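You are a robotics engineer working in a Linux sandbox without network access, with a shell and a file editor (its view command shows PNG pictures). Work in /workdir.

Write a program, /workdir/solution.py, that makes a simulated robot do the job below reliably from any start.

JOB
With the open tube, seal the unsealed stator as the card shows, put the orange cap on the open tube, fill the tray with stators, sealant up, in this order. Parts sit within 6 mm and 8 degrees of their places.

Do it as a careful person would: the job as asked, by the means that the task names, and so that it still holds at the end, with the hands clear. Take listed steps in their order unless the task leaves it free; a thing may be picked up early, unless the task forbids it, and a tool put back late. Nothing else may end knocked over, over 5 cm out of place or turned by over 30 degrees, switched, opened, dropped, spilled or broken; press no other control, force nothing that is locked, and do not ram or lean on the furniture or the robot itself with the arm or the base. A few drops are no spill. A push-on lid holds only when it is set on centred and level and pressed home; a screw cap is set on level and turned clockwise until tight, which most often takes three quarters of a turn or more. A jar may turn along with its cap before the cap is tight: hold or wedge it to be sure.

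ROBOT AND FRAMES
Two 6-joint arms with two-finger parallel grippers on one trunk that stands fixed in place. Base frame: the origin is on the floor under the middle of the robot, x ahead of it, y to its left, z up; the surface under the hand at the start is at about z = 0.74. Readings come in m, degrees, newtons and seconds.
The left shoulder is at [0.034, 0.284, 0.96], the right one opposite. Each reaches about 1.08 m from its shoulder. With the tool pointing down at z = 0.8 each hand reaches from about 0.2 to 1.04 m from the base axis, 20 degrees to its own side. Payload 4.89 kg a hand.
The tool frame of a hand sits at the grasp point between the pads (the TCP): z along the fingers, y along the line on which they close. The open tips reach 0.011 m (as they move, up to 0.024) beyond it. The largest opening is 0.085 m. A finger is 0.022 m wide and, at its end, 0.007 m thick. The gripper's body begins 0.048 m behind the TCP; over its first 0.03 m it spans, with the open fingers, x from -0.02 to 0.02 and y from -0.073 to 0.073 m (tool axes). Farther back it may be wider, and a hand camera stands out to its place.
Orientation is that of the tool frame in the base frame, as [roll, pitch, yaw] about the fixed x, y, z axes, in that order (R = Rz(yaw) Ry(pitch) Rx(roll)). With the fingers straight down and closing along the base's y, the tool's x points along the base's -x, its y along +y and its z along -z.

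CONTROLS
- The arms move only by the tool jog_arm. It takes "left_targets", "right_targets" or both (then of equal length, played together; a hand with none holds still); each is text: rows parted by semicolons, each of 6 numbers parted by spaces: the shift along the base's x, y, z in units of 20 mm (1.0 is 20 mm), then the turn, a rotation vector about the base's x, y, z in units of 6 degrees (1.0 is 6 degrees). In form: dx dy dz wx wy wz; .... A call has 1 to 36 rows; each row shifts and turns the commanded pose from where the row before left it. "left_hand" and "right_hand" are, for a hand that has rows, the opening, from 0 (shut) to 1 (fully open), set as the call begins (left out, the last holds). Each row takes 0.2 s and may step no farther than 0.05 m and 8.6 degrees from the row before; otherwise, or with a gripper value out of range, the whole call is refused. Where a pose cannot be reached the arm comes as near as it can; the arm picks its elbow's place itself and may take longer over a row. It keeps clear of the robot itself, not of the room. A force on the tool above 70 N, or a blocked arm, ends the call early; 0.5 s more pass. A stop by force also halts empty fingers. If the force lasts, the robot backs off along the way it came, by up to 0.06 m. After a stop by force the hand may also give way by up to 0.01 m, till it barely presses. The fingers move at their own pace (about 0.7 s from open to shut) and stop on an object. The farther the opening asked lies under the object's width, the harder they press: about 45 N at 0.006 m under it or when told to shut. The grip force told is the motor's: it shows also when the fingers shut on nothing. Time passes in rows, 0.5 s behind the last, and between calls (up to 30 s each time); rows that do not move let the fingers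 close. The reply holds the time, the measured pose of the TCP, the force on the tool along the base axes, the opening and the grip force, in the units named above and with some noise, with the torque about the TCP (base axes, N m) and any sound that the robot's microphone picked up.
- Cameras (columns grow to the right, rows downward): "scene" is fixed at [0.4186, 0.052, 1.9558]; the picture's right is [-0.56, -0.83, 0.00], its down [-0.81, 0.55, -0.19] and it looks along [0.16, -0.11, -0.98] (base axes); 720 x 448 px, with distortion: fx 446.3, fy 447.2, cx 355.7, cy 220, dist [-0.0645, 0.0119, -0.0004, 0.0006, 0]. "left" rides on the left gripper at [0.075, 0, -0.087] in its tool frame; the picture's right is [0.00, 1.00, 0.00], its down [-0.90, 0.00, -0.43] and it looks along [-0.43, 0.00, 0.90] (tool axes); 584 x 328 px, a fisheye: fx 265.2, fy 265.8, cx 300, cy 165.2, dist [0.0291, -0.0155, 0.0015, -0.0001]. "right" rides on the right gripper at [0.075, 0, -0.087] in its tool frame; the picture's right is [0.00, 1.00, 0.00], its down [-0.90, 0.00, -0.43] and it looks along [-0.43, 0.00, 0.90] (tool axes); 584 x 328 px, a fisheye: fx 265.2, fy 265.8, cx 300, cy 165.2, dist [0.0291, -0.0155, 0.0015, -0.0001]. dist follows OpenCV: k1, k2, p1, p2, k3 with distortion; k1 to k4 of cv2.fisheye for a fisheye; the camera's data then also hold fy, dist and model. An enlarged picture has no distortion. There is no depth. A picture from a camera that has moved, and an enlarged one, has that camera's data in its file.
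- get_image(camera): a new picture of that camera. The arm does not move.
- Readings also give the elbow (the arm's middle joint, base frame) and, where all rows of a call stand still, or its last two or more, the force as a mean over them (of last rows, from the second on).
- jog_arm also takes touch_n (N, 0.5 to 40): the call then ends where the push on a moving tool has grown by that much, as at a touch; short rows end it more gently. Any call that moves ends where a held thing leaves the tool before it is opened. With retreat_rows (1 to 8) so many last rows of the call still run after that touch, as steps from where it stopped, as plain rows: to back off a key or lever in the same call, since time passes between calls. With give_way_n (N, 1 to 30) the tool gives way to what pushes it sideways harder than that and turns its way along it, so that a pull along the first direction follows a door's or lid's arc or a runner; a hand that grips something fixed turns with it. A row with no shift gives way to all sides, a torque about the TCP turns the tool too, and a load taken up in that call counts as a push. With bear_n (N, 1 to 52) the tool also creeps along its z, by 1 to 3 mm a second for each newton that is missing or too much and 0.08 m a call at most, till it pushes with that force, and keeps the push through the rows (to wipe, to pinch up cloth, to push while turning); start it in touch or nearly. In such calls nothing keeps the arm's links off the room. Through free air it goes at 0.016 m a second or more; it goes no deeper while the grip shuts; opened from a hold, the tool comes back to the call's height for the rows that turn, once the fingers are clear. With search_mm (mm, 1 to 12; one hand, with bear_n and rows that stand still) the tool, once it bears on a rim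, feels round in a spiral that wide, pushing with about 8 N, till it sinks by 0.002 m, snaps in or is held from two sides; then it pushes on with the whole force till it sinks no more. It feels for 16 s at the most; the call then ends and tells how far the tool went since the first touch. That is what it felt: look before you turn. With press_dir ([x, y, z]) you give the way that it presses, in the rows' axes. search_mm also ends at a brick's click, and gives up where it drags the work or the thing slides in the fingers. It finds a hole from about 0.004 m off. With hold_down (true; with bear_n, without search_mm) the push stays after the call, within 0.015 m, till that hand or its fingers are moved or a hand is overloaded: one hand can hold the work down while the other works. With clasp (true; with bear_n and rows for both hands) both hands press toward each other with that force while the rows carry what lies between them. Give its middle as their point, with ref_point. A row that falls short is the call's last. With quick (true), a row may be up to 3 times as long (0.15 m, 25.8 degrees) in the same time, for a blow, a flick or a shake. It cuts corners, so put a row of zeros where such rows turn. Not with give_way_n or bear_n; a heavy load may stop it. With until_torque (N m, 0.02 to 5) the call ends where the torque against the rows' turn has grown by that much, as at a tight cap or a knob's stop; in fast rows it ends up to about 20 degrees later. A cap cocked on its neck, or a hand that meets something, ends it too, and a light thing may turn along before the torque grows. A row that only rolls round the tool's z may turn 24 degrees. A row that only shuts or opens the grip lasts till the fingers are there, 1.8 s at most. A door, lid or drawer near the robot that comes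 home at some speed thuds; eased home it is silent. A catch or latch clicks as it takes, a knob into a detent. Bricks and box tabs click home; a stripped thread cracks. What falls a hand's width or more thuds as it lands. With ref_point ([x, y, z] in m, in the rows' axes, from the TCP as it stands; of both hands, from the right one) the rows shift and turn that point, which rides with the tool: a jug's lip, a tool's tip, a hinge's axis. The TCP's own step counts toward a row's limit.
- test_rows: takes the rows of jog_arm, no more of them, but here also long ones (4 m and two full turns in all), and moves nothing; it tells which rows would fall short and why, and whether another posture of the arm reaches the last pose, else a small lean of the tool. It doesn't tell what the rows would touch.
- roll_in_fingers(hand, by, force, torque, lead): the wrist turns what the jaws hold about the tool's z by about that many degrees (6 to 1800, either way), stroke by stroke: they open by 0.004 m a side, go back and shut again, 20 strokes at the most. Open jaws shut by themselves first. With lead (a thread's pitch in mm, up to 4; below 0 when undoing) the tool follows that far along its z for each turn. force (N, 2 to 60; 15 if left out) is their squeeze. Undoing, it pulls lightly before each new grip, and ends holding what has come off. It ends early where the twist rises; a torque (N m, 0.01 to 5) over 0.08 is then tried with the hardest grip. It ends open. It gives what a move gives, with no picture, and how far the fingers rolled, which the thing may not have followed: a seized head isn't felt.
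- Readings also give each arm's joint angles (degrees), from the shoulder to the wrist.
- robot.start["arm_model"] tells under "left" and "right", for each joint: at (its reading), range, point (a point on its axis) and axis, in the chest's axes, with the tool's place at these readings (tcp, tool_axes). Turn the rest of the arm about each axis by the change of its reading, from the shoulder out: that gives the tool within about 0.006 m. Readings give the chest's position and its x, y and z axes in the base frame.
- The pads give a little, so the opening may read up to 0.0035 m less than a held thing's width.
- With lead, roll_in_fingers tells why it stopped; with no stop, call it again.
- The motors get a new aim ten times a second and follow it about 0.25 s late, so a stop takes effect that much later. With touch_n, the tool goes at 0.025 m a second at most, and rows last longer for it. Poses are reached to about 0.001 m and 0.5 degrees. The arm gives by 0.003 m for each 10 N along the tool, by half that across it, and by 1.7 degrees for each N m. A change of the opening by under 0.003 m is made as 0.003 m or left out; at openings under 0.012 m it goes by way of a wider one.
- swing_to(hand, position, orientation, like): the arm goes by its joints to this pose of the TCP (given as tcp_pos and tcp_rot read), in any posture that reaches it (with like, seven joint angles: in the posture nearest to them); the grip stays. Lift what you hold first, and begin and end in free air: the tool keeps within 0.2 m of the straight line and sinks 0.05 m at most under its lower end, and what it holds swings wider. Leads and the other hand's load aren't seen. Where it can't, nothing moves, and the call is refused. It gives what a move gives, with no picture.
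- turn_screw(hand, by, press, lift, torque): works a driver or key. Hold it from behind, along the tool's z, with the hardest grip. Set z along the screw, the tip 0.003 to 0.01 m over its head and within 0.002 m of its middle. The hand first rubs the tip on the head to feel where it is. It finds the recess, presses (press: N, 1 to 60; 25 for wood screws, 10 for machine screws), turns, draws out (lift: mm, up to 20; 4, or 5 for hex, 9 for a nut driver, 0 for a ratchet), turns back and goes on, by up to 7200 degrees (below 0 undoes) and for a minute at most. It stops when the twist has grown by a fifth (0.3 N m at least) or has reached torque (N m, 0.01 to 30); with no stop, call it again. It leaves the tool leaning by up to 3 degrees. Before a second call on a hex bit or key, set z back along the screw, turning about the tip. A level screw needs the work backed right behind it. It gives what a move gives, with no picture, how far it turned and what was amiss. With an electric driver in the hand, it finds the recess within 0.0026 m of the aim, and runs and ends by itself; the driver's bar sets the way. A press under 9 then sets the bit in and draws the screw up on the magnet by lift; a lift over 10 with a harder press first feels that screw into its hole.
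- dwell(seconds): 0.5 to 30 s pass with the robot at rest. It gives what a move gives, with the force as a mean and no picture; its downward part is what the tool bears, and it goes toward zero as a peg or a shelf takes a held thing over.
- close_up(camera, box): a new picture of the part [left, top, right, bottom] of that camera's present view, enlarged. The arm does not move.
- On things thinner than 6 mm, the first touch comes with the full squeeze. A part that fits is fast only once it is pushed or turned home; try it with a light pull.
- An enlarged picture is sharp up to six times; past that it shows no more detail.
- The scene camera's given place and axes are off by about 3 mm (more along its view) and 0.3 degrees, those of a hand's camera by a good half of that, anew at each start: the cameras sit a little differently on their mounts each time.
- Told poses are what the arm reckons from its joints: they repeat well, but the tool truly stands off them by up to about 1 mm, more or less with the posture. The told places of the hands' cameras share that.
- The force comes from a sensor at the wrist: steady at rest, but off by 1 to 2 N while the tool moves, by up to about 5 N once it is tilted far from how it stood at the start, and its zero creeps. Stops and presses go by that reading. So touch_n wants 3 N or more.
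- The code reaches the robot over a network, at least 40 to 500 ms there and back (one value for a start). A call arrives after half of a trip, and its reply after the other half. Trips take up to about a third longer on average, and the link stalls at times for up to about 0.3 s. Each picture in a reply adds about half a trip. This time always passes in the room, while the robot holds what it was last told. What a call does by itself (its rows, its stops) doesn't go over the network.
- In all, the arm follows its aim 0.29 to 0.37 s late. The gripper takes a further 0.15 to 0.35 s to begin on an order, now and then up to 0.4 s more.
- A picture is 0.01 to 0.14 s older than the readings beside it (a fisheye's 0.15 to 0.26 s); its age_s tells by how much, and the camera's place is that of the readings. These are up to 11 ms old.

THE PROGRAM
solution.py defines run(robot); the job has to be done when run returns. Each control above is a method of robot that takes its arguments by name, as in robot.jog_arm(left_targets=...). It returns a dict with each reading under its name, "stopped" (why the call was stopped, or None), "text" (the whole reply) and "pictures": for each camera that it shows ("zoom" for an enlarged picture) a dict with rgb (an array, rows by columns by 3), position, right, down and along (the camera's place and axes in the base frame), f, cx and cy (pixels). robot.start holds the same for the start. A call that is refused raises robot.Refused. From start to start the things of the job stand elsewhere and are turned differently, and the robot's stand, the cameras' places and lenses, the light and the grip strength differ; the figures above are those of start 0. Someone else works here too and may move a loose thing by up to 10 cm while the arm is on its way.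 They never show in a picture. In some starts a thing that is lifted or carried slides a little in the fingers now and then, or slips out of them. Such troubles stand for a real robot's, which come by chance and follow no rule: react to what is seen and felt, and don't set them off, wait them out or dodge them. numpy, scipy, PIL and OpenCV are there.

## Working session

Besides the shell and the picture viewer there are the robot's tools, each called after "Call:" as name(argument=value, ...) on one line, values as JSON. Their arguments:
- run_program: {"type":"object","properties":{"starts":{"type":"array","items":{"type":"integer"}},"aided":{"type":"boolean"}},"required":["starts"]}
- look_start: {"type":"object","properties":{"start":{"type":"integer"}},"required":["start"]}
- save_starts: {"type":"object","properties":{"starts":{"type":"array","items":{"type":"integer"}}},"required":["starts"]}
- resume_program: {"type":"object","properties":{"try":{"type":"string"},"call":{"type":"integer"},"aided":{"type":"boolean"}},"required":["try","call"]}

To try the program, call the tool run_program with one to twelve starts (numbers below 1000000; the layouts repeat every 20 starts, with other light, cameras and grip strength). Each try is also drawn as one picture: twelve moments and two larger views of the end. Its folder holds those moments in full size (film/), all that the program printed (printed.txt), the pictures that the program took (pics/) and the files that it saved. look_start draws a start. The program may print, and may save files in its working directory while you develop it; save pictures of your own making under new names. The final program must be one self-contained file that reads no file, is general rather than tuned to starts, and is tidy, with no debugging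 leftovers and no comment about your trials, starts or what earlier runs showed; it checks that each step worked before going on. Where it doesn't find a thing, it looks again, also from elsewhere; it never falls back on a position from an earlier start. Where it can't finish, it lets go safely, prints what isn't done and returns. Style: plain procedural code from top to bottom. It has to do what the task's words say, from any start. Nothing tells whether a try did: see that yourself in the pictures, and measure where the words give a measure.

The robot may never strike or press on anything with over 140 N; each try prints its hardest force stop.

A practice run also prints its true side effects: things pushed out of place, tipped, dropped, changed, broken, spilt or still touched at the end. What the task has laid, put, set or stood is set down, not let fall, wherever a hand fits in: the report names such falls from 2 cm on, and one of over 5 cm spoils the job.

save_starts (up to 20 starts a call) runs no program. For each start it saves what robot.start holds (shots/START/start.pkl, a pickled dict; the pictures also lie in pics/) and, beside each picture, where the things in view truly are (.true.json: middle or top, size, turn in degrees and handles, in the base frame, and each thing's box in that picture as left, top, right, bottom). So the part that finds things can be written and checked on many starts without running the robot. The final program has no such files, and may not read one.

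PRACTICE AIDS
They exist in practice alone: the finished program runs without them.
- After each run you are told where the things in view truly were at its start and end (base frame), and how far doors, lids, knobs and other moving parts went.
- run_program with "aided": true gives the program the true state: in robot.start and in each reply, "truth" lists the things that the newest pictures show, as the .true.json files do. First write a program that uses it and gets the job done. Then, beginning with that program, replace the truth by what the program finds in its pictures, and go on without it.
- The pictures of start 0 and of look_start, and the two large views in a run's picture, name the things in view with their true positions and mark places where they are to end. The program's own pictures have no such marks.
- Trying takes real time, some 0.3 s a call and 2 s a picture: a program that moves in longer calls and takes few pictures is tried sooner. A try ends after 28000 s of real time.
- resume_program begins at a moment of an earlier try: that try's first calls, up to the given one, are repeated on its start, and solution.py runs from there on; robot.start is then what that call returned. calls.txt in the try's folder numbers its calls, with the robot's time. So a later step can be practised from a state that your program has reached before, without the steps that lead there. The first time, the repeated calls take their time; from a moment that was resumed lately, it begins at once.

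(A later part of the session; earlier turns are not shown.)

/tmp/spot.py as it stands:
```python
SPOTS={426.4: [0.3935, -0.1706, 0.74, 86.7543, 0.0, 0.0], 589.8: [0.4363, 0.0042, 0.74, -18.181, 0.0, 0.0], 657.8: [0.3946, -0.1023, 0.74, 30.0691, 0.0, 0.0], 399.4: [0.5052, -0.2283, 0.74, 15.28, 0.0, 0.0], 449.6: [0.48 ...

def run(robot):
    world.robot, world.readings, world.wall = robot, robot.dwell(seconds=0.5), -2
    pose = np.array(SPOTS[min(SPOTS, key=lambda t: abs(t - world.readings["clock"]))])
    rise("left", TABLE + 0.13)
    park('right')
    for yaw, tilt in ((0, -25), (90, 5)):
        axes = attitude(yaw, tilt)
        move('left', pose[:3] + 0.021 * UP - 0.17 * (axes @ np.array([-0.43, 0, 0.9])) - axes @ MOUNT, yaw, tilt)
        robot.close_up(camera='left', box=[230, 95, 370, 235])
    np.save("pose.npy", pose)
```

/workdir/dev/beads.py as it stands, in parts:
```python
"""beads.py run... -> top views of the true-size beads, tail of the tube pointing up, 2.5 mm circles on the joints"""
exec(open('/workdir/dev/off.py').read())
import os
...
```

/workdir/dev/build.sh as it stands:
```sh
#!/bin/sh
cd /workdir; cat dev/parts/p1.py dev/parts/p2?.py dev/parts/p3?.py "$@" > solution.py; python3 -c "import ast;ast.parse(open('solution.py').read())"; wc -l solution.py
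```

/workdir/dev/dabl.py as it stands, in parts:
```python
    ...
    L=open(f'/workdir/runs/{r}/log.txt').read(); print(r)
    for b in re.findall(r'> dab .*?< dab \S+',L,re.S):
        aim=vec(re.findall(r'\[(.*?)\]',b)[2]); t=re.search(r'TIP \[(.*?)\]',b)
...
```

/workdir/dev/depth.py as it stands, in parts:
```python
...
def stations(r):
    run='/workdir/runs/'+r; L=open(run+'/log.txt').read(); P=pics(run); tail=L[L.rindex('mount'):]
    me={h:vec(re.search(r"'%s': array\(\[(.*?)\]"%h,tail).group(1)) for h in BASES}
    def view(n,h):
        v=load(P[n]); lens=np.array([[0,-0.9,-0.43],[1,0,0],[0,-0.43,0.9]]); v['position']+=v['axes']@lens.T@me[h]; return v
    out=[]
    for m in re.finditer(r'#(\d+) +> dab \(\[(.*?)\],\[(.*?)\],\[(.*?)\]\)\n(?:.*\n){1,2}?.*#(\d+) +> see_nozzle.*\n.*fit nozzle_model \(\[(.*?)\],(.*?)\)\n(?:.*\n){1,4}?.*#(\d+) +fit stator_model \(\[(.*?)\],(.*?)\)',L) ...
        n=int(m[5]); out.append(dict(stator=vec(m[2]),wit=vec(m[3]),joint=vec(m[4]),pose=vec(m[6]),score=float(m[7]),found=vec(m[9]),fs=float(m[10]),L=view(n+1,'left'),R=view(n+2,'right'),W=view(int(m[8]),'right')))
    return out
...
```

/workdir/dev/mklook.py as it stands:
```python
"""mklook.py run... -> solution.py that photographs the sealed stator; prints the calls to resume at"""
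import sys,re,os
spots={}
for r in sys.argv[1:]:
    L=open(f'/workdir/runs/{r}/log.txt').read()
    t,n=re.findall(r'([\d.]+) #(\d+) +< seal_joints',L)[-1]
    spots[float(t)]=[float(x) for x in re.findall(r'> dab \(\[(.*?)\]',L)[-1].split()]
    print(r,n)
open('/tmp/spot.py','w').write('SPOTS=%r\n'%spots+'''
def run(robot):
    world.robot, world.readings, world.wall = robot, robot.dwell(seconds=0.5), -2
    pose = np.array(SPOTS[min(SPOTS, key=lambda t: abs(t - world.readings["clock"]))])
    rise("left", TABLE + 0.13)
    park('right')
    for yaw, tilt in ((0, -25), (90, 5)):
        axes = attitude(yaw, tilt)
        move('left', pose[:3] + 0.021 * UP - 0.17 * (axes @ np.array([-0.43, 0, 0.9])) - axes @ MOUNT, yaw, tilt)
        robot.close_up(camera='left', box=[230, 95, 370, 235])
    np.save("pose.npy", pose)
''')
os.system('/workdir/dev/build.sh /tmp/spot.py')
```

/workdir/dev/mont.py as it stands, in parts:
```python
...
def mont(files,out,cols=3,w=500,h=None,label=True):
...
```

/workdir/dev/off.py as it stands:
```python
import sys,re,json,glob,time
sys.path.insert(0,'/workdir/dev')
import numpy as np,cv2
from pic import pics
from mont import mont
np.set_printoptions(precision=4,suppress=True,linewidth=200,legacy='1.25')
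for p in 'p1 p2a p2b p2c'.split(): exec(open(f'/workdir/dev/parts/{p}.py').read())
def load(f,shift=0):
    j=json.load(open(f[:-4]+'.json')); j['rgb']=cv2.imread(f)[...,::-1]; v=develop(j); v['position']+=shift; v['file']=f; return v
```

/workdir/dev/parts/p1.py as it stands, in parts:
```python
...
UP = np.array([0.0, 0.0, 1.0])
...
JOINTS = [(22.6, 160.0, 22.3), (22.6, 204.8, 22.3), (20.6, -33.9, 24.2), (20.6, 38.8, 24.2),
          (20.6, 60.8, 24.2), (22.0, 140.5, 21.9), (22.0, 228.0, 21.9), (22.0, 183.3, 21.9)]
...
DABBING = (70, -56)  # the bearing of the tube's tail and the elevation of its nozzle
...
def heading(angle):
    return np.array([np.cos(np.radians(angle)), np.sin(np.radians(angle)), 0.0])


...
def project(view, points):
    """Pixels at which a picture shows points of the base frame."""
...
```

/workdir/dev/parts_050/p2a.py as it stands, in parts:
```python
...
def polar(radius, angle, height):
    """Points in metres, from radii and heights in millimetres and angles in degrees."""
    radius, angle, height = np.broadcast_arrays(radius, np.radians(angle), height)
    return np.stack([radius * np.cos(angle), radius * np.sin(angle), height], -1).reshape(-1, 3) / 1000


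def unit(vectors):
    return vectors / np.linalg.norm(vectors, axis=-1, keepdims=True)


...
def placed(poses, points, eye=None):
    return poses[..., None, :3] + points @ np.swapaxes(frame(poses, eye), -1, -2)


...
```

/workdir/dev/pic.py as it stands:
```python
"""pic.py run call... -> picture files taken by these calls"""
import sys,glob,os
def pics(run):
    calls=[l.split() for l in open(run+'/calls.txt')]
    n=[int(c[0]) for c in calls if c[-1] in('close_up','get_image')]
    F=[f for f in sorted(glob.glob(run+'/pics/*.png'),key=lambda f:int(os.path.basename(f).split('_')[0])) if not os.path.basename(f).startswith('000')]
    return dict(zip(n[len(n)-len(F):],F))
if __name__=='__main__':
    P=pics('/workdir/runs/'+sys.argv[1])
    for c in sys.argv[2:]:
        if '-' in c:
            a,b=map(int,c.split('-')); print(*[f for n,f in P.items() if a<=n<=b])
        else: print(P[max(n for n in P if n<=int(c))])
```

Call:
resume_program(try="063_start116", call=256)

```text
start 116: the program ran to its end; ended at 443 s after 7 calls; force stops 0; side effects: none; picture: runs/067_start116/film.png
truly, at the start (base frame, m): open tube middle [0.431, 0.009, 0.75], turned -88.0 degrees; unsealed stator middle [0.392, -0.171, 0.753], turned 87.0 degrees; taped stator middle [0.404, 0.177, 0.753], turned 107.0 degrees; taped stator middle [0.608, 0.188, 0.753], turned -145.0 degrees; taped stator middle [0.811, 0.195, 0.753], turned 154.0 degrees; taped stator middle [0.408, 0.346, 0.753], turned -159.0 degrees; taped stator middle [0.567, 0.338, 0.753], turned -91.0 degrees; taped stator middle [0.676, 0.37, 0.753], turned 154.0 degrees; taped stator middle [0.453, -0.438, 0.753], turned -174.0 degrees; taped stator middle [0.585, -0.456, 0.753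], turned 98.0 degrees; taped stator middle [0.727, -0.485, 0.753], turned 89.0 degrees; taped stator middle [0.396, -0.592, 0.753], turned -42.0 degrees; taped stator middle [0.585, -0.59, 0.753], turned -150.0 degrees; orange cap middle [0.42, -0.298, 0.76], turned -92.0 degrees; batch stator tray middle [0.66, -0.13, 0.758], turned 0.0 degrees
truly, at the end (base frame, m): open tube middle [0.422, 0.008, 0.75], turned -87.0 degrees; unsealed stator middle [0.392, -0.171, 0.753], turned 87.0 degrees; taped stator middle [0.404, 0.177, 0.753], turned 107.0 degrees; taped stator middle [0.608, 0.188, 0.753], turned -145.0 degrees; taped stator middle [0.811, 0.195, 0.753], turned 154.0 degrees; taped stator middle [0.567, 0.338, 0.753], turned -91.0 degrees; taped stator middle [0.676, 0.37, 0.753], turned 154.0 degrees; taped stator middle [0.453, -0.438, 0.753], turned -174.0 degrees; taped stator middle [0.585, -0.456, 0.753], turned 98.0 degrees; taped stator middle [0.727, -0.485, 0.753], turned 89.0 degrees; taped stator middle [0.396, -0.592, 0.753], turned -42.0 degrees; taped stator middle [0.585, -0.59, 0.753], turned -150.0 degrees; orange cap middle [0.42, -0.298, 0.76], turned -92.0 degrees; batch stator tray middle [0.66, -0.13, 0.758], turned 0.0 degrees
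```

Call:
resume_program(try="063_start119", call=346)

```text
start 119: the program ran to its end; ended at 675 s after 7 calls; force stops 0; side effects: none; picture: runs/068_start119/film.png
truly, at the start (base frame, m): open tube middle [0.422, 0.09, 0.75], turned -83.0 degrees; unsealed stator middle [0.395, -0.102, 0.753], turned 30.0 degrees; taped stator middle [0.415, 0.3, 0.753], turned -53.0 degrees; taped stator middle [0.53, 0.276, 0.753], turned -88.0 degrees; taped stator middle [0.649, 0.275, 0.753], turned 66.0 degrees; taped stator middle [0.414, 0.46, 0.753], turned -156.0 degrees; taped stator middle [0.555, 0.39, 0.753], turned -35.0 degrees; taped stator middle [0.686, 0.441, 0.753], turned 48.0 degrees; taped stator middle [0.387, -0.32, 0.753], turned 73.0 degrees; taped stator middle [0.564, -0.337, 0.753], turned 22.0 degrees; taped stator middle [0.789, -0.371, 0.753], turned -34.0 degrees; taped stator middle [0.43, -0.488, 0.753], turned -63.0 degrees; taped stator middle [0.606, -0.493, 0.753], turned 33.0 degrees; orange cap middle [0.438, -0.218, 0.76], turned -87.0 degrees; batch stator tray middle [0.66, -0.03, 0.758], turned 0.0 degrees
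truly, at the end (base frame, m): open tube middle [0.421, 0.089, 0.75], turned -83.0 degrees; unsealed stator middle [0.395, -0.102, 0.753], turned 30.0 degrees; taped stator middle [0.415, 0.3, 0.753], turned -53.0 degrees; taped stator middle [0.53, 0.276, 0.753], turned -88.0 degrees; taped stator middle [0.649, 0.275, 0.753], turned 66.0 degrees; taped stator middle [0.414, 0.46, 0.753], turned -156.0 degrees; taped stator middle [0.555, 0.39, 0.753], turned -35.0 degrees; taped stator middle [0.686, 0.441, 0.753], turned 48.0 degrees; taped stator middle [0.387, -0.32, 0.753], turned 73.0 degrees; taped stator middle [0.564, -0.337, 0.753], turned 22.0 degrees; taped stator middle [0.789, -0.371, 0.753], turned -34.0 degrees; taped stator middle [0.43, -0.488, 0.753], turned -63.0 degrees; taped stator middle [0.606, -0.493, 0.753], turned 33.0 degrees; orange cap middle [0.438, -0.218, 0.76], turned -87.0 degrees; batch stator tray middle [0.66, -0.03, 0.758], turned 0.0 degrees
```

Call:
resume_program(try="063_start119", call=346)

```text
start 119: the program ran to its end; ended at 675 s after 7 calls; force stops 0; side effects: none; picture: runs/069_start119/film.png
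truly, at the start (base frame, m): open tube middle [0.422, 0.09, 0.75], turned -83.0 degrees; unsealed stator middle [0.395, -0.102, 0.753], turned 30.0 degrees; taped stator middle [0.415, 0.3, 0.753], turned -53.0 degrees; taped stator middle [0.53, 0.276, 0.753], turned -88.0 degrees; taped stator middle [0.649, 0.275, 0.753], turned 66.0 degrees; taped stator middle [0.414, 0.46, 0.753], turned -156.0 degrees; taped stator middle [0.555, 0.39, 0.753], turned -35.0 degrees; taped stator middle [0.686, 0.441, 0.753], turned 48.0 degrees; taped stator middle [0.387, -0.32, 0.753], turned 73.0 degrees; taped stator middle [0.564, -0.337, 0.753], turned 22.0 degrees; taped stator middle [0.789, -0.371, 0.753], turned -34.0 degrees; taped stator middle [0.43, -0.488, 0.753], turned -63.0 degrees; taped stator middle [0.606, -0.493, 0.753], turned 33.0 degrees; orange cap middle [0.438, -0.218, 0.76], turned -87.0 degrees; batch stator tray middle [0.66, -0.03, 0.758], turned 0.0 degrees
truly, at the end (base frame, m): open tube middle [0.421, 0.089, 0.75], turned -83.0 degrees; unsealed stator middle [0.395, -0.102, 0.753], turned 30.0 degrees; taped stator middle [0.415, 0.3, 0.753], turned -53.0 degrees; taped stator middle [0.53, 0.276, 0.753], turned -88.0 degrees; taped stator middle [0.649, 0.275, 0.753], turned 66.0 degrees; taped stator middle [0.414, 0.46, 0.753], turned -156.0 degrees; taped stator middle [0.555, 0.39, 0.753], turned -35.0 degrees; taped stator middle [0.686, 0.441, 0.753], turned 48.0 degrees; taped stator middle [0.387, -0.32, 0.753], turned 73.0 degrees; taped stator middle [0.564, -0.337, 0.753], turned 22.0 degrees; taped stator middle [0.789, -0.371, 0.753], turned -34.0 degrees; taped stator middle [0.43, -0.488, 0.753], turned -63.0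 degrees; taped stator middle [0.606, -0.493, 0.753], turned 33.0 degrees; orange cap middle [0.438, -0.218, 0.76], turned -87.0 degrees; batch stator tray middle [0.66, -0.03, 0.758], turned 0.0 degrees
```

```bash
cd /workdir && rm -f /tmp/m.png; C=3 python3 dev/beads.py 065_start123 067_start116 069_start119
```

```text
(no output)
```

View /tmp/m.png

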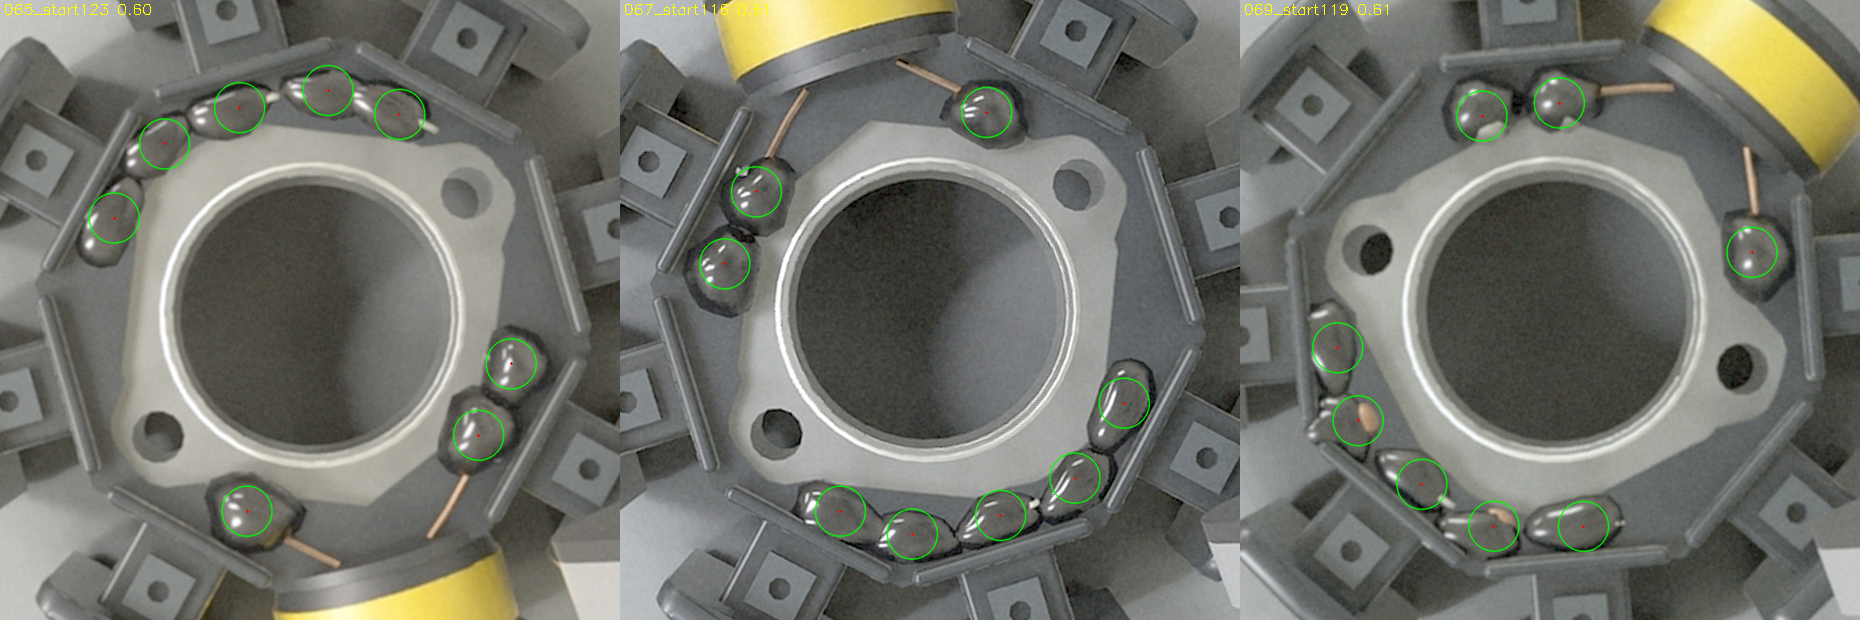

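```bash
cd /workdir && sed -i "s/robot.dwell(seconds=0.5), -2/robot.dwell(seconds=0.5), -2/; s/    park('right')/    move('right', tool('right')[0] + [0, -0.05, 0.1])/" dev/mklook.py && cat > dev/aim.py <<'EOF'
"""aim.py n,n run... -> hover pictures with the believed joints (green) and bead (red)"""
exec(open('/workdir/dev/off.py').read())
vec=lambda s:np.array(s.replace(',',' ').split(),float)
ims=[]
for r in sys.argv[2:]:
    run='/workdir/runs/'+r; L=open(run+'/log.txt').read(); P=pics(run)
    me=vec(re.search(r"'left': array\(\[(.*?)\]",L[L.rindex('mount'):]).group(1))
    def view(n):
        v=load(P[n]); v['position']+=v['axes']@np.array([[0,-0.9,-0.43],[1,0,0],[0,-0.43,0.9]]).T@me; return v
    D=[b for b in re.findall(r'> dab .*?< dab \S+',L,re.S) if 'TIP' in b]
    for n in map(int,sys.argv[1].split(',')):
        b=D[n]; st,wit,aim=[vec(x) for x in re.findall(r'\[(.*?)\]',b)[:3]]
        S=view(int(re.search(r'#(\d+) +> see_nozzle',b)[1])+1); H=view(int(re.search(r'#(\d+) +> touch_joint',b)[1]))
        bead=vec(re.search(r'sight_bead \(\[(.*?)\]',b)[1]); q=H['position']+H['axes']@(S['axes'].T@(bead-S['position']))
        size=440; c=aim+0.007*UP; d=unit(c-H['position']); a=unit(H['axes'][:,0]-d*(H['axes'][:,0]@d)); e=np.cross(d,a); s=np.linspace(-0.011,0.011,size)
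        im=cv2.remap(np.ascontiguousarray(H['rgb'][...,::-1]),project(H,c+s[None,:,None]*a+s[:,None,None]*e).astype(np.float32),None,cv2.INTER_CUBIC); im=(255*(im/255)**0.55).astype(np.uint8)
        for p,col in [(j,(0,255,0)) for j in placed(st,polar(*np.transpose(JOINTS)))]+[(q,(0,0,255))]:
            w=(p-H['position'])*((c-H['position'])@d)/((p-H['position'])@d)+H['position']-c
            cv2.drawMarker(im,(int((w@a/0.022+0.5)*size),int((w@e/0.022+0.5)*size)),col,cv2.MARKER_CROSS,14,1)
        ims.append(im)
mont(ims,'/tmp/m.png',4,440)
EOF
rm /tmp/m.png; python3 dev/aim.py 0,1 063_start{119,123,116,117}
```

```text
(no output)
```

View /tmp/m.png

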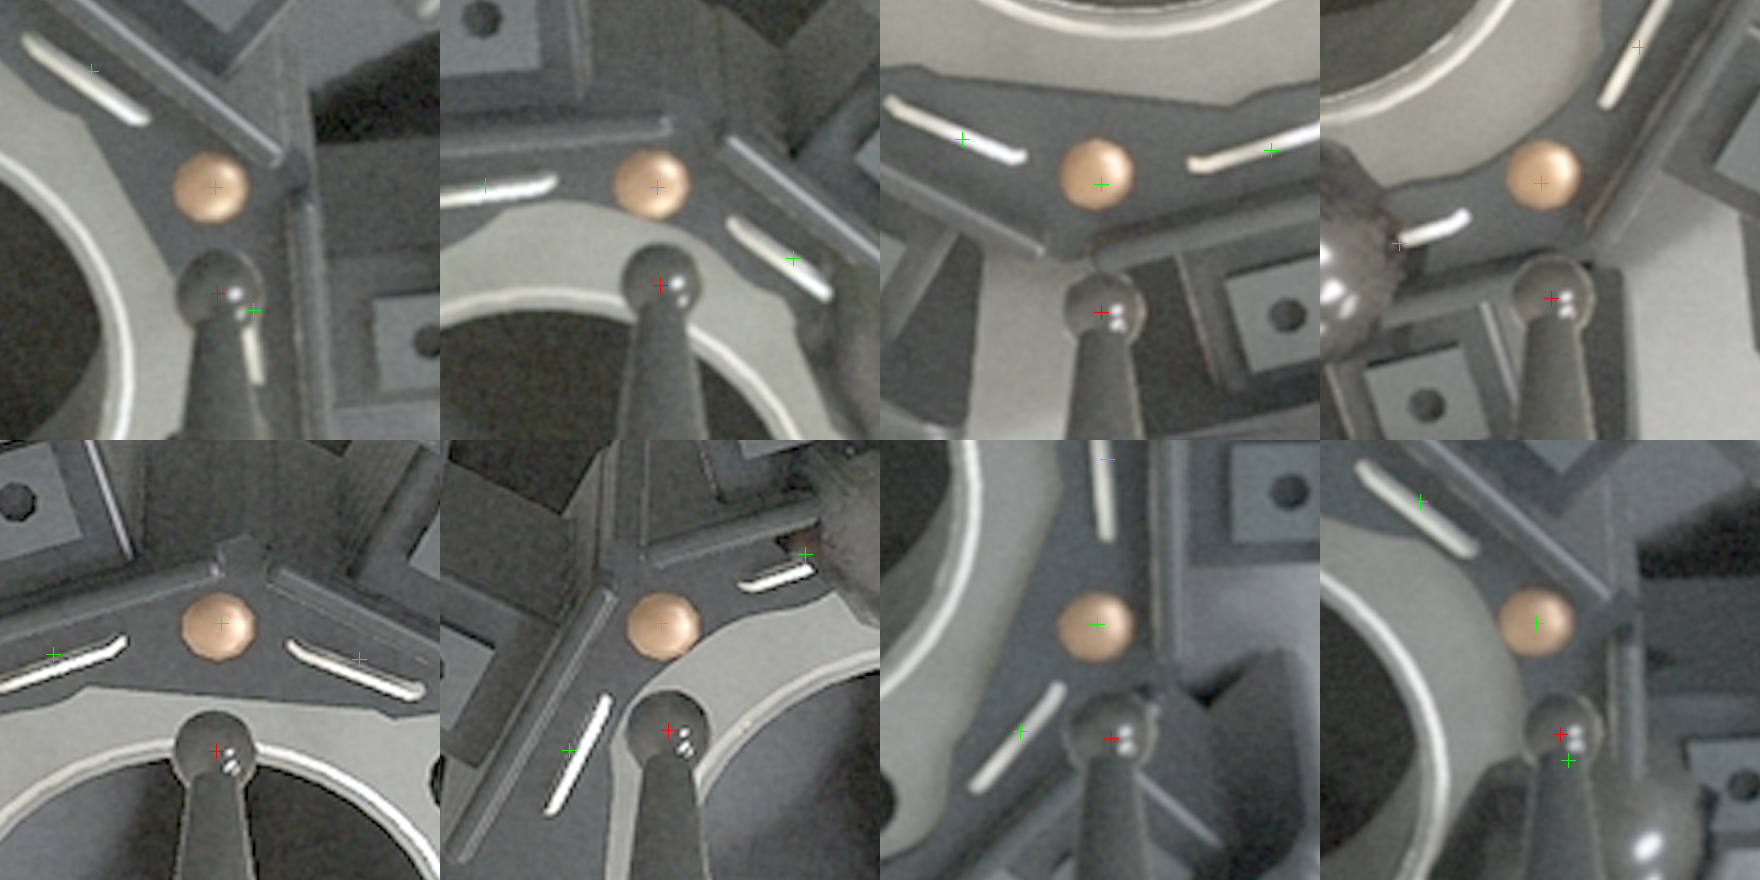

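```bash
cd /workdir && cat > /tmp/e.py <<'EOF'
exec(open('/tmp/ed2.py').read())
S('p1.py','(22.0, 140.5, 21.9), (22.0, 228.0, 21.9), (22.0, 183.3, 21.9)]','(21.8, 140.5, 21.9), (21.8, 228.0, 21.9), (21.8, 183.3, 21.9)]')
S('p1.py','''the elevation of its nozzle
''','''the elevation of its nozzle
LANDING = np.array([-0.0001, 0.0012, 0.0])  # from the hanging bead's middle to where the sealant then lands
''')
S('p3b.py','''        # The sealant lands under the nozzle's mouth, a little behind the bead's middle.
        aim = placed(stator, polar(*bare[0]))[0] - 0.0011 * heading(DABBING[0]) - 0.0005 * misses * UP
''','''        aim = placed(stator, polar(*bare[0]))[0] - LANDING - 0.0004 * misses * UP
''')
S('p3b.py','- neck) > 0.7:','- neck) > 0.9:')
EOF
python3 /tmp/e.py; rm -rf dev/parts_070; cp -r dev/parts dev/parts_070; dev/build.sh dev/trace.py
```

```text
1255 solution.py
```

Call:
run_program(starts=[124,125,126,127,128,129,130,131])

```text
start 124: the program ran to its end; ended at 1016 s after 593 calls; force stops 0; side effects: none; picture: runs/070_start124/film.png
truly, at the start (base frame, m): open tube middle [0.406, 0.021, 0.75], turned -80.0 degrees; unsealed stator middle [0.412, -0.129, 0.753], turned -4.0 degrees; taped stator middle [0.424, 0.23, 0.753], turned 31.0 degrees; taped stator middle [0.651, 0.259, 0.753], turned -77.0 degrees; taped stator middle [0.786, 0.262, 0.753], turned 147.0 degrees; taped stator middle [0.384, 0.366, 0.753], turned -65.0 degrees; taped stator middle [0.567, 0.458, 0.753], turned -71.0 degrees; taped stator middle [0.712, 0.387, 0.753], turned -176.0 degrees; taped stator middle [0.415, -0.373, 0.753], turned 91.0 degrees; taped stator middle [0.557, -0.397, 0.753], turned 44.0 degrees; taped stator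 middle [0.752, -0.432, 0.753], turned 133.0 degrees; taped stator middle [0.466, -0.537, 0.753], turned 126.0 degrees; taped stator middle [0.628, -0.544, 0.753], turned -159.0 degrees; orange cap middle [0.436, -0.285, 0.76], turned -84.0 degrees; batch stator tray middle [0.66, -0.08, 0.758], turned 0.0 degrees
truly, at the end (base frame, m): open tube middle [0.406, 0.025, 0.75], turned -80.0 degrees; unsealed stator middle [0.412, -0.129, 0.753], turned -4.0 degrees; taped stator middle [0.66, 0.084, 0.754], turned -59.0 degrees; taped stator middle [0.781, 0.083, 0.754], turned -78.0 degrees; taped stator middle [0.659, -0.03, 0.754], turned 134.0 degrees; taped stator middle [0.78, -0.029, 0.754], turned -65.0 degrees; taped stator middle [0.54, -0.026, 0.754], turned -71.0 degrees; taped stator middle [0.542, 0.082, 0.754], turned -176.0 degrees; taped stator middle [0.632, -0.182, 0.786], turned 74.0 degrees; taped stator middle [0.78, -0.25, 0.754], turned 45.0 degrees; taped stator middle [0.66, -0.247, 0.754], turned -136.0 degrees; taped stator middle [0.466, -0.537, 0.753], turned 126.0 degrees; taped stator middle [0.628, -0.544, 0.753], turned -159.0 degrees; yellow plug middle [0.385, 0.58, 0.746], turned 90.0 degrees; green plug middle [0.45, 0.59, 0.746], turned 90.0 degrees; white plug middle [0.515, 0.58, 0.746], turned 90.0 degrees
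Not done: filling the tray (a stator would not go into its pocket).

start 125: the program ran to its end; ended at 954 s after 567 calls; force stops 0; side effects: none; picture: runs/070_start125/film.png
truly, at the start (base frame, m): open tube middle [0.514, 0.086, 0.75], turned -92.0 degrees; unsealed stator middle [0.457, -0.104, 0.753], turned -87.0 degrees; taped stator middle [0.493, 0.252, 0.753], turned 61.0 degrees; taped stator middle [0.642, 0.236, 0.753], turned -89.0 degrees; taped stator middle [0.754, 0.222, 0.753], turned 45.0 degrees; taped stator middle [0.534, 0.404, 0.753], turned 155.0 degrees; taped stator middle [0.7, 0.426, 0.753], turned 168.0 degrees; taped stator middle [0.842, 0.375, 0.753], turned 79.0 degrees; taped stator middle [0.52, -0.403, 0.753], turned 128.0 degrees; taped stator middle [0.649, -0.392, 0.753], turned 42.0 degrees; taped stator middle [0.902, -0.415, 0.753], turned -37.0 degrees; taped stator middle [0.511, -0.573, 0.753], turned 92.0 degrees; taped stator middle [0.752, -0.555, 0.753], turned -169.0 degrees; orange cap middle [0.482, -0.219, 0.76], turned -96.0 degrees; batch stator tray middle [0.76, -0.08, 0.758], turned 0.0 degrees
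truly, at the end (base frame, m): open tube middle [0.513, 0.09, 0.75], turned -92.0 degrees; taped stator middle [0.638, -0.247, 0.754], turned 107.0 degrees; unsealed stator middle [0.758, -0.139, 0.754], turned -87.0 degrees; taped stator middle [0.642, 0.081, 0.754], turned 59.0 degrees; taped stator middle [0.761, 0.082, 0.754], turned -179.0 degrees; taped stator middle [0.881, 0.079, 0.754], turned 44.0 degrees; taped stator middle [0.881, -0.029, 0.754], turned 156.0 degrees; taped stator middle [0.76, -0.03, 0.754], turned 174.0 degrees; taped stator middle [0.64, -0.029, 0.754], turned 78.0 degrees; taped stator middle [0.758, -0.249, 0.754], turned -144.0 degrees; taped stator middle [0.876, -0.251, 0.754], turned 41.0 degrees; taped stator middle [0.639, -0.137, 0.754], turned -37.0 degrees; taped stator middle [0.88, -0.14, 0.754], turned -94.0 degrees; yellow plug middle [0.485, 0.58, 0.746], turned 90.0 degrees; green plug middle [0.55, 0.59, 0.746], turned 90.0 degrees; white plug middle [0.615, 0.58, 0.746], turned 90.0 degrees

start 126: the program ran to its end; ended at 926 s after 577 calls; force stops 0; side effects: none; picture: runs/070_start126/film.png
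truly, at the start (base frame, m): open tube middle [0.41, 0.069, 0.75], turned -96.0 degrees; unsealed stator middle [0.403, -0.126, 0.753], turned -79.0 degrees; taped stator middle [0.395, 0.28, 0.753], turned 133.0 degrees; taped stator middle [0.545, 0.286, 0.753], turned -89.0 degrees; taped stator middle [0.677, 0.311, 0.753], turned 55.0 degrees; taped stator middle [0.422, 0.401, 0.753], turned 105.0 degrees; taped stator middle [0.557, 0.463, 0.753], turned -25.0 degrees; taped stator middle [0.753, 0.47, 0.753], turned -110.0 degrees; taped stator middle [0.495, -0.419, 0.753], turned 8.0 degrees; taped stator middle [0.6, -0.346, 0.753], turned 3.0 degrees; taped stator middle [0.722, -0.38, 0.753], turned -1.0 degrees; taped stator middle [0.376, -0.471, 0.753], turned -45.0 degrees; taped stator middle [0.624, -0.482, 0.753], turned -87.0 degrees; batch stator tray middle [0.66, -0.03, 0.758], turned 0.0 degrees; orange cap middle [0.353, -0.233, 0.76], turned -100.0 degrees
truly, at the end (base frame, m): open tube middle [0.409, 0.073, 0.75], turned -96.0 degrees; taped stator middle [0.539, -0.196, 0.754], turned -144.0 degrees; unsealed stator middle [0.66, -0.085, 0.754], turned -79.0 degrees; taped stator middle [0.54, 0.023, 0.754], turned 133.0 degrees; taped stator middle [0.78, 0.131, 0.754], turned -89.0 degrees; taped stator middle [0.662, 0.133, 0.754], turned -34.0 degrees; taped stator middle [0.539, 0.132, 0.754], turned 104.0 degrees; taped stator middle [0.78, 0.021, 0.754], turned -26.0 degrees; taped stator middle [0.66, 0.021, 0.754], turned -110.0 degrees; taped stator middle [0.778, -0.087, 0.754], turned 9.0 degrees; taped stator middle [0.778, -0.197, 0.754], turned 2.0 degrees; taped stator middle [0.658, -0.199, 0.754], turned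 89.0 degrees; taped stator middle [0.538, -0.086, 0.754], turned -47.0 degrees; yellow plug middle [0.385, 0.63, 0.746], turned 90.0 degrees; green plug middle [0.45, 0.64, 0.746], turned 90.0 degrees; white plug middle [0.515, 0.63, 0.746], turned 90.0 degrees

start 127: the program ran to its end; ended at 1050 s after 637 calls; force stops 0; side effects: none; picture: runs/070_start127/film.png
truly, at the start (base frame, m): open tube middle [0.34, 0.035, 0.75], turned -75.0 degrees; unsealed stator middle [0.348, -0.18, 0.753], turned 48.0 degrees; taped stator middle [0.332, 0.181, 0.753], turned -89.0 degrees; taped stator middle [0.493, 0.156, 0.753], turned 4.0 degrees; taped stator middle [0.667, 0.18, 0.753], turned -159.0 degrees; taped stator middle [0.374, 0.346, 0.753], turned -75.0 degrees; taped stator middle [0.567, 0.34, 0.753], turned 164.0 degrees; taped stator middle [0.725, 0.307, 0.753], turned -140.0 degrees; taped stator middle [0.342, -0.443, 0.753], turned -104.0 degrees; taped stator middle [0.536, -0.447, 0.753], turned 67.0 degrees; taped stator middle [0.743, -0.469, 0.753], turned 98.0 degrees; taped stator middle [0.373, -0.618, 0.753], turned 173.0 degrees; taped stator middle [0.552, -0.582, 0.753], turned -41.0 degrees; orange cap middle [0.396, -0.267, 0.76], turned -79.0 degrees; batch stator tray middle [0.61, -0.13, 0.758], turned 0.0 degrees
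truly, at the end (base frame, m): open tube middle [0.336, 0.037, 0.75], turned -75.0 degrees; unsealed stator middle [0.494, -0.3, 0.754], turned 49.0 degrees; taped stator middle [0.491, -0.189, 0.754], turned -88.0 degrees; taped stator middle [0.611, 0.034, 0.754], turned -82.0 degrees; taped stator middle [0.732, 0.034, 0.754], turned -158.0 degrees; taped stator middle [0.611, -0.077, 0.754], turned -74.0 degrees; taped stator middle [0.492, -0.078, 0.754], turned 165.0 degrees; taped stator middle [0.492, 0.034, 0.754], turned -140.0 degrees; taped stator middle [0.611, -0.186, 0.754], turned -103.0 degrees; taped stator middle [0.734, -0.296, 0.754], turned 68.0 degrees; taped stator middle [0.73, -0.076, 0.754], turned 99.0 degrees; taped stator middle [0.733, -0.187, 0.754], turned 173.0 degrees; taped stator middle [0.613, -0.296, 0.754], turned 50.0 degrees; green plug middle [0.4, 0.54, 0.746], turned 90.0 degrees; white plug middle [0.465, 0.53, 0.746], turned 90.0 degrees; yellow plug middle [0.335, 0.53, 0.746], turned 90.0 degrees

start 128: the program ran to its end; ended at 945 s after 555 calls; force stops 0; side effects: none; picture: runs/070_start128/film.png
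truly, at the start (base frame, m): open tube middle [0.472, 0.139, 0.75], turned -91.0 degrees; unsealed stator middle [0.49, -0.016, 0.753], turned -9.0 degrees; taped stator middle [0.452, 0.353, 0.753], turned -11.0 degrees; taped stator middle [0.675, 0.318, 0.753], turned -103.0 degrees; taped stator middle [0.802, 0.371, 0.753], turned 157.0 degrees; taped stator middle [0.535, 0.532, 0.753], turned 177.0 degrees; taped stator middle [0.564, 0.339, 0.753], turned -14.0 degrees; taped stator middle [0.809, 0.53, 0.753], turned -39.0 degrees; taped stator middle [0.477, -0.244, 0.753], turned 18.0 degrees; taped stator middle [0.594, -0.312, 0.753], turned -4.0 degrees; taped stator middle [0.862, -0.399, 0.753], turned -4.0 degrees; taped stator middle [0.539, -0.512, 0.753], turned -177.0 degrees; taped stator middle [0.736, -0.429, 0.753], turned 100.0 degrees; orange cap middle [0.442, -0.167, 0.76], turned -95.0 degrees; batch stator tray middle [0.76, 0.02, 0.758], turned 0.0 degrees; white plug middle [0.615, 0.68, 0.746], turned 90.0 degrees
truly, at the end (base frame, m): open tube middle [0.471, 0.142, 0.75], turned -91.0 degrees; taped stator middle [0.642, -0.149, 0.754], turned 93.0 degrees; unsealed stator middle [0.762, -0.04, 0.754], turned -11.0 degrees; taped stator middle [0.762, 0.069, 0.754], turned -11.0 degrees; taped stator middle [0.881, 0.181, 0.754], turned -101.0 degrees; taped stator middle [0.884, 0.069, 0.754], turned 160.0 degrees; taped stator middle [0.643, 0.068, 0.754], turned 180.0 degrees; taped stator middle [0.762, 0.18, 0.754], turned -103.0 degrees; taped stator middle [0.644, 0.181, 0.754], turned -40.0 degrees; taped stator middle [0.642, -0.041, 0.754], turned 18.0 degrees; taped stator middle [0.881, -0.151, 0.754],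 turned -4.0 degrees; taped stator middle [0.763, -0.151, 0.754], turned 25.0 degrees; taped stator middle [0.883, -0.041, 0.754], turned 160.0 degrees; yellow plug middle [0.485, 0.68, 0.746], turned 90.0 degrees; green plug middle [0.55, 0.69, 0.746], turned 90.0 degrees; white plug middle [0.615, 0.68, 0.746], turned 90.0 degrees

start 129: the program ran to its end; ended at 972 s after 587 calls; force stops 0; side effects: none; picture: runs/070_start129/film.png
truly, at the start (base frame, m): open tube middle [0.512, -0.038, 0.75], turned -94.0 degrees; unsealed stator middle [0.476, -0.209, 0.753], turned -6.0 degrees; taped stator middle [0.466, 0.17, 0.753], turned 156.0 degrees; taped stator middle [0.732, 0.193, 0.753], turned 83.0 degrees; taped stator middle [0.844, 0.175, 0.753], turned -168.0 degrees; taped stator middle [0.59, 0.422, 0.753], turned -73.0 degrees; taped stator middle [0.611, 0.236, 0.753], turned 7.0 degrees; taped stator middle [0.757, 0.334, 0.753], turned -118.0 degrees; taped stator middle [0.481, -0.449, 0.753], turned -73.0 degrees; taped stator middle [0.61, -0.424, 0.753], turned -83.0 degrees; taped stator middle [0.776, -0.44, 0.753], turned -111.0 degrees; taped stator middle [0.497, -0.608, 0.753], turned 111.0 degrees; taped stator middle [0.682, -0.61, 0.753], turned 152.0 degrees; orange cap middle [0.471, -0.343, 0.76], turned -98.0 degrees; batch stator tray middle [0.76, -0.13, 0.758], turned 0.0 degrees
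truly, at the end (base frame, m): open tube middle [0.512, -0.034, 0.75], turned -93.0 degrees; taped stator middle [0.642, -0.296, 0.754], turned 111.0 degrees; unsealed stator middle [0.76, -0.186, 0.754], turned -10.0 degrees; taped stator middle [0.639, -0.185, 0.754], turned 156.0 degrees; taped stator middle [0.879, 0.033, 0.754], turned 79.0 degrees; taped stator middle [0.758, -0.077, 0.754], turned -169.0 degrees; taped stator middle [0.639, -0.076, 0.754], turned -73.0 degrees; taped stator middle [0.638, 0.033, 0.754], turned 11.0 degrees; taped stator middle [0.76, 0.034, 0.754], turned 154.0 degrees; taped stator middle [0.882, -0.075, 0.754], turned -73.0 degrees; taped stator middle [0.761, -0.296, 0.754], turned -8.0 degrees; taped stator middle [0.881, -0.294, 0.754], turned -112.0 degrees; taped stator middle [0.883, -0.185, 0.754], turned -133.0 degrees; yellow plug middle [0.485, 0.53, 0.746], turned 90.0 degrees; green plug middle [0.55, 0.54, 0.746], turned 90.0 degrees; white plug middle [0.615, 0.53, 0.746], turned 90.0 degrees

start 130: the program ran to its end; ended at 972 s after 582 calls; force stops 0; side effects: none; picture: runs/070_start130/film.png
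truly, at the start (base frame, m): open tube middle [0.467, 0.065, 0.75], turned -87.0 degrees; unsealed stator middle [0.482, -0.117, 0.753], turned 143.0 degrees; taped stator middle [0.496, 0.238, 0.753], turned 106.0 degrees; taped stator middle [0.616, 0.21, 0.753], turned -86.0 degrees; taped stator middle [0.893, 0.222, 0.753], turned -7.0 degrees; taped stator middle [0.583, 0.469, 0.753], turned 114.0 degrees; taped stator middle [0.738, 0.255, 0.753], turned 90.0 degrees; taped stator middle [0.752, 0.421, 0.753], turned 119.0 degrees; taped stator middle [0.508, -0.392, 0.753], turned -14.0 degrees; taped stator middle [0.628, -0.395, 0.753], turned 7.0 degrees; taped stator middle [0.868, -0.436, 0.753], turned 124.0 degrees; taped stator middle [0.488, -0.605, 0.753], turned 159.0 degrees; taped stator middle [0.647, -0.543, 0.753], turned -173.0 degrees; orange cap middle [0.458, -0.242, 0.76], turned -91.0 degrees; batch stator tray middle [0.76, -0.08, 0.758], turned 0.0 degrees
truly, at the end (base frame, m): open tube middle [0.467, 0.068, 0.75], turned -88.0 degrees; taped stator middle [0.639, -0.245, 0.754], turned -141.0 degrees; unsealed stator middle [0.641, -0.136, 0.754], turned 144.0 degrees; taped stator middle [0.637, -0.027, 0.754], turned 106.0 degrees; taped stator middle [0.879, 0.082, 0.754], turned -56.0 degrees; taped stator middle [0.879, -0.027, 0.754], turned -7.0 degrees; taped stator middle [0.76, -0.028, 0.754], turned 113.0 degrees; taped stator middle [0.761, 0.084, 0.754], turned 0.0 degrees; taped stator middle [0.642, 0.083, 0.754], turned 118.0 degrees; taped stator middle [0.757, -0.136, 0.754], turned -14.0 degrees; taped stator middle [0.878, -0.246, 0.754], turned 7.0 degrees; taped stator middle [0.758, -0.246, 0.754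], turned -146.0 degrees; taped stator middle [0.877, -0.136, 0.754], turned -98.0 degrees; yellow plug middle [0.485, 0.58, 0.746], turned 90.0 degrees; green plug middle [0.55, 0.59, 0.746], turned 90.0 degrees; white plug middle [0.615, 0.58, 0.746], turned 90.0 degrees

start 131: the program ran to its end; ended at 979 s after 594 calls; force stops 0; side effects: none; picture: runs/070_start131/film.png
truly, at the start (base frame, m): open tube middle [0.465, 0.062, 0.75], turned -83.0 degrees; unsealed stator middle [0.429, -0.094, 0.753], turned 7.0 degrees; taped stator middle [0.476, 0.249, 0.753], turned -127.0 degrees; taped stator middle [0.618, 0.217, 0.753], turned -90.0 degrees; taped stator middle [0.836, 0.236, 0.753], turned 152.0 degrees; taped stator middle [0.442, 0.38, 0.753], turned 77.0 degrees; taped stator middle [0.65, 0.373, 0.753], turned -21.0 degrees; taped stator middle [0.779, 0.432, 0.753], turned -80.0 degrees; taped stator middle [0.496, -0.427, 0.753], turned -157.0 degrees; taped stator middle [0.618, -0.452, 0.753], turned 64.0 degrees; taped stator middle [0.783, -0.399, 0.753], turned 125.0 degrees; taped stator middle [0.483, -0.571, 0.753], turned 65.0 degrees; taped stator middle [0.769, -0.594, 0.753], turned 173.0 degrees; orange cap middle [0.481, -0.245, 0.76], turned -87.0 degrees; batch stator tray middle [0.71, -0.08, 0.758], turned 0.0 degrees
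truly, at the end (base frame, m): open tube middle [0.464, 0.064, 0.75], turned -83.0 degrees; taped stator middle [0.589, -0.249, 0.754], turned 83.0 degrees; unsealed stator middle [0.591, -0.137, 0.754], turned 8.0 degrees; taped stator middle [0.71, 0.081, 0.754], turned 144.0 degrees; taped stator middle [0.829, 0.082, 0.754], turned -92.0 degrees; taped stator middle [0.831, -0.027, 0.754], turned 153.0 degrees; taped stator middle [0.709, -0.027, 0.754], turned 78.0 degrees; taped stator middle [0.588, 0.081, 0.754], turned -22.0 degrees; taped stator middle [0.589, -0.027, 0.754], turned -80.0 degrees; taped stator middle [0.83, -0.136, 0.754], turned -142.0 degrees; taped stator middle [0.71, -0.247, 0.754], turned 155.0 degrees; taped stator middle [0.83, -0.248, 0.754], turned 124.0 degrees; taped stator middle [0.711, -0.137, 0.754], turned 67.0 degrees; yellow plug middle [0.435, 0.58, 0.746], turned 90.0 degrees; green plug middle [0.5, 0.59, 0.746], turned 90.0 degrees; white plug middle [0.565, 0.58, 0.746], turned 90.0 degrees
```

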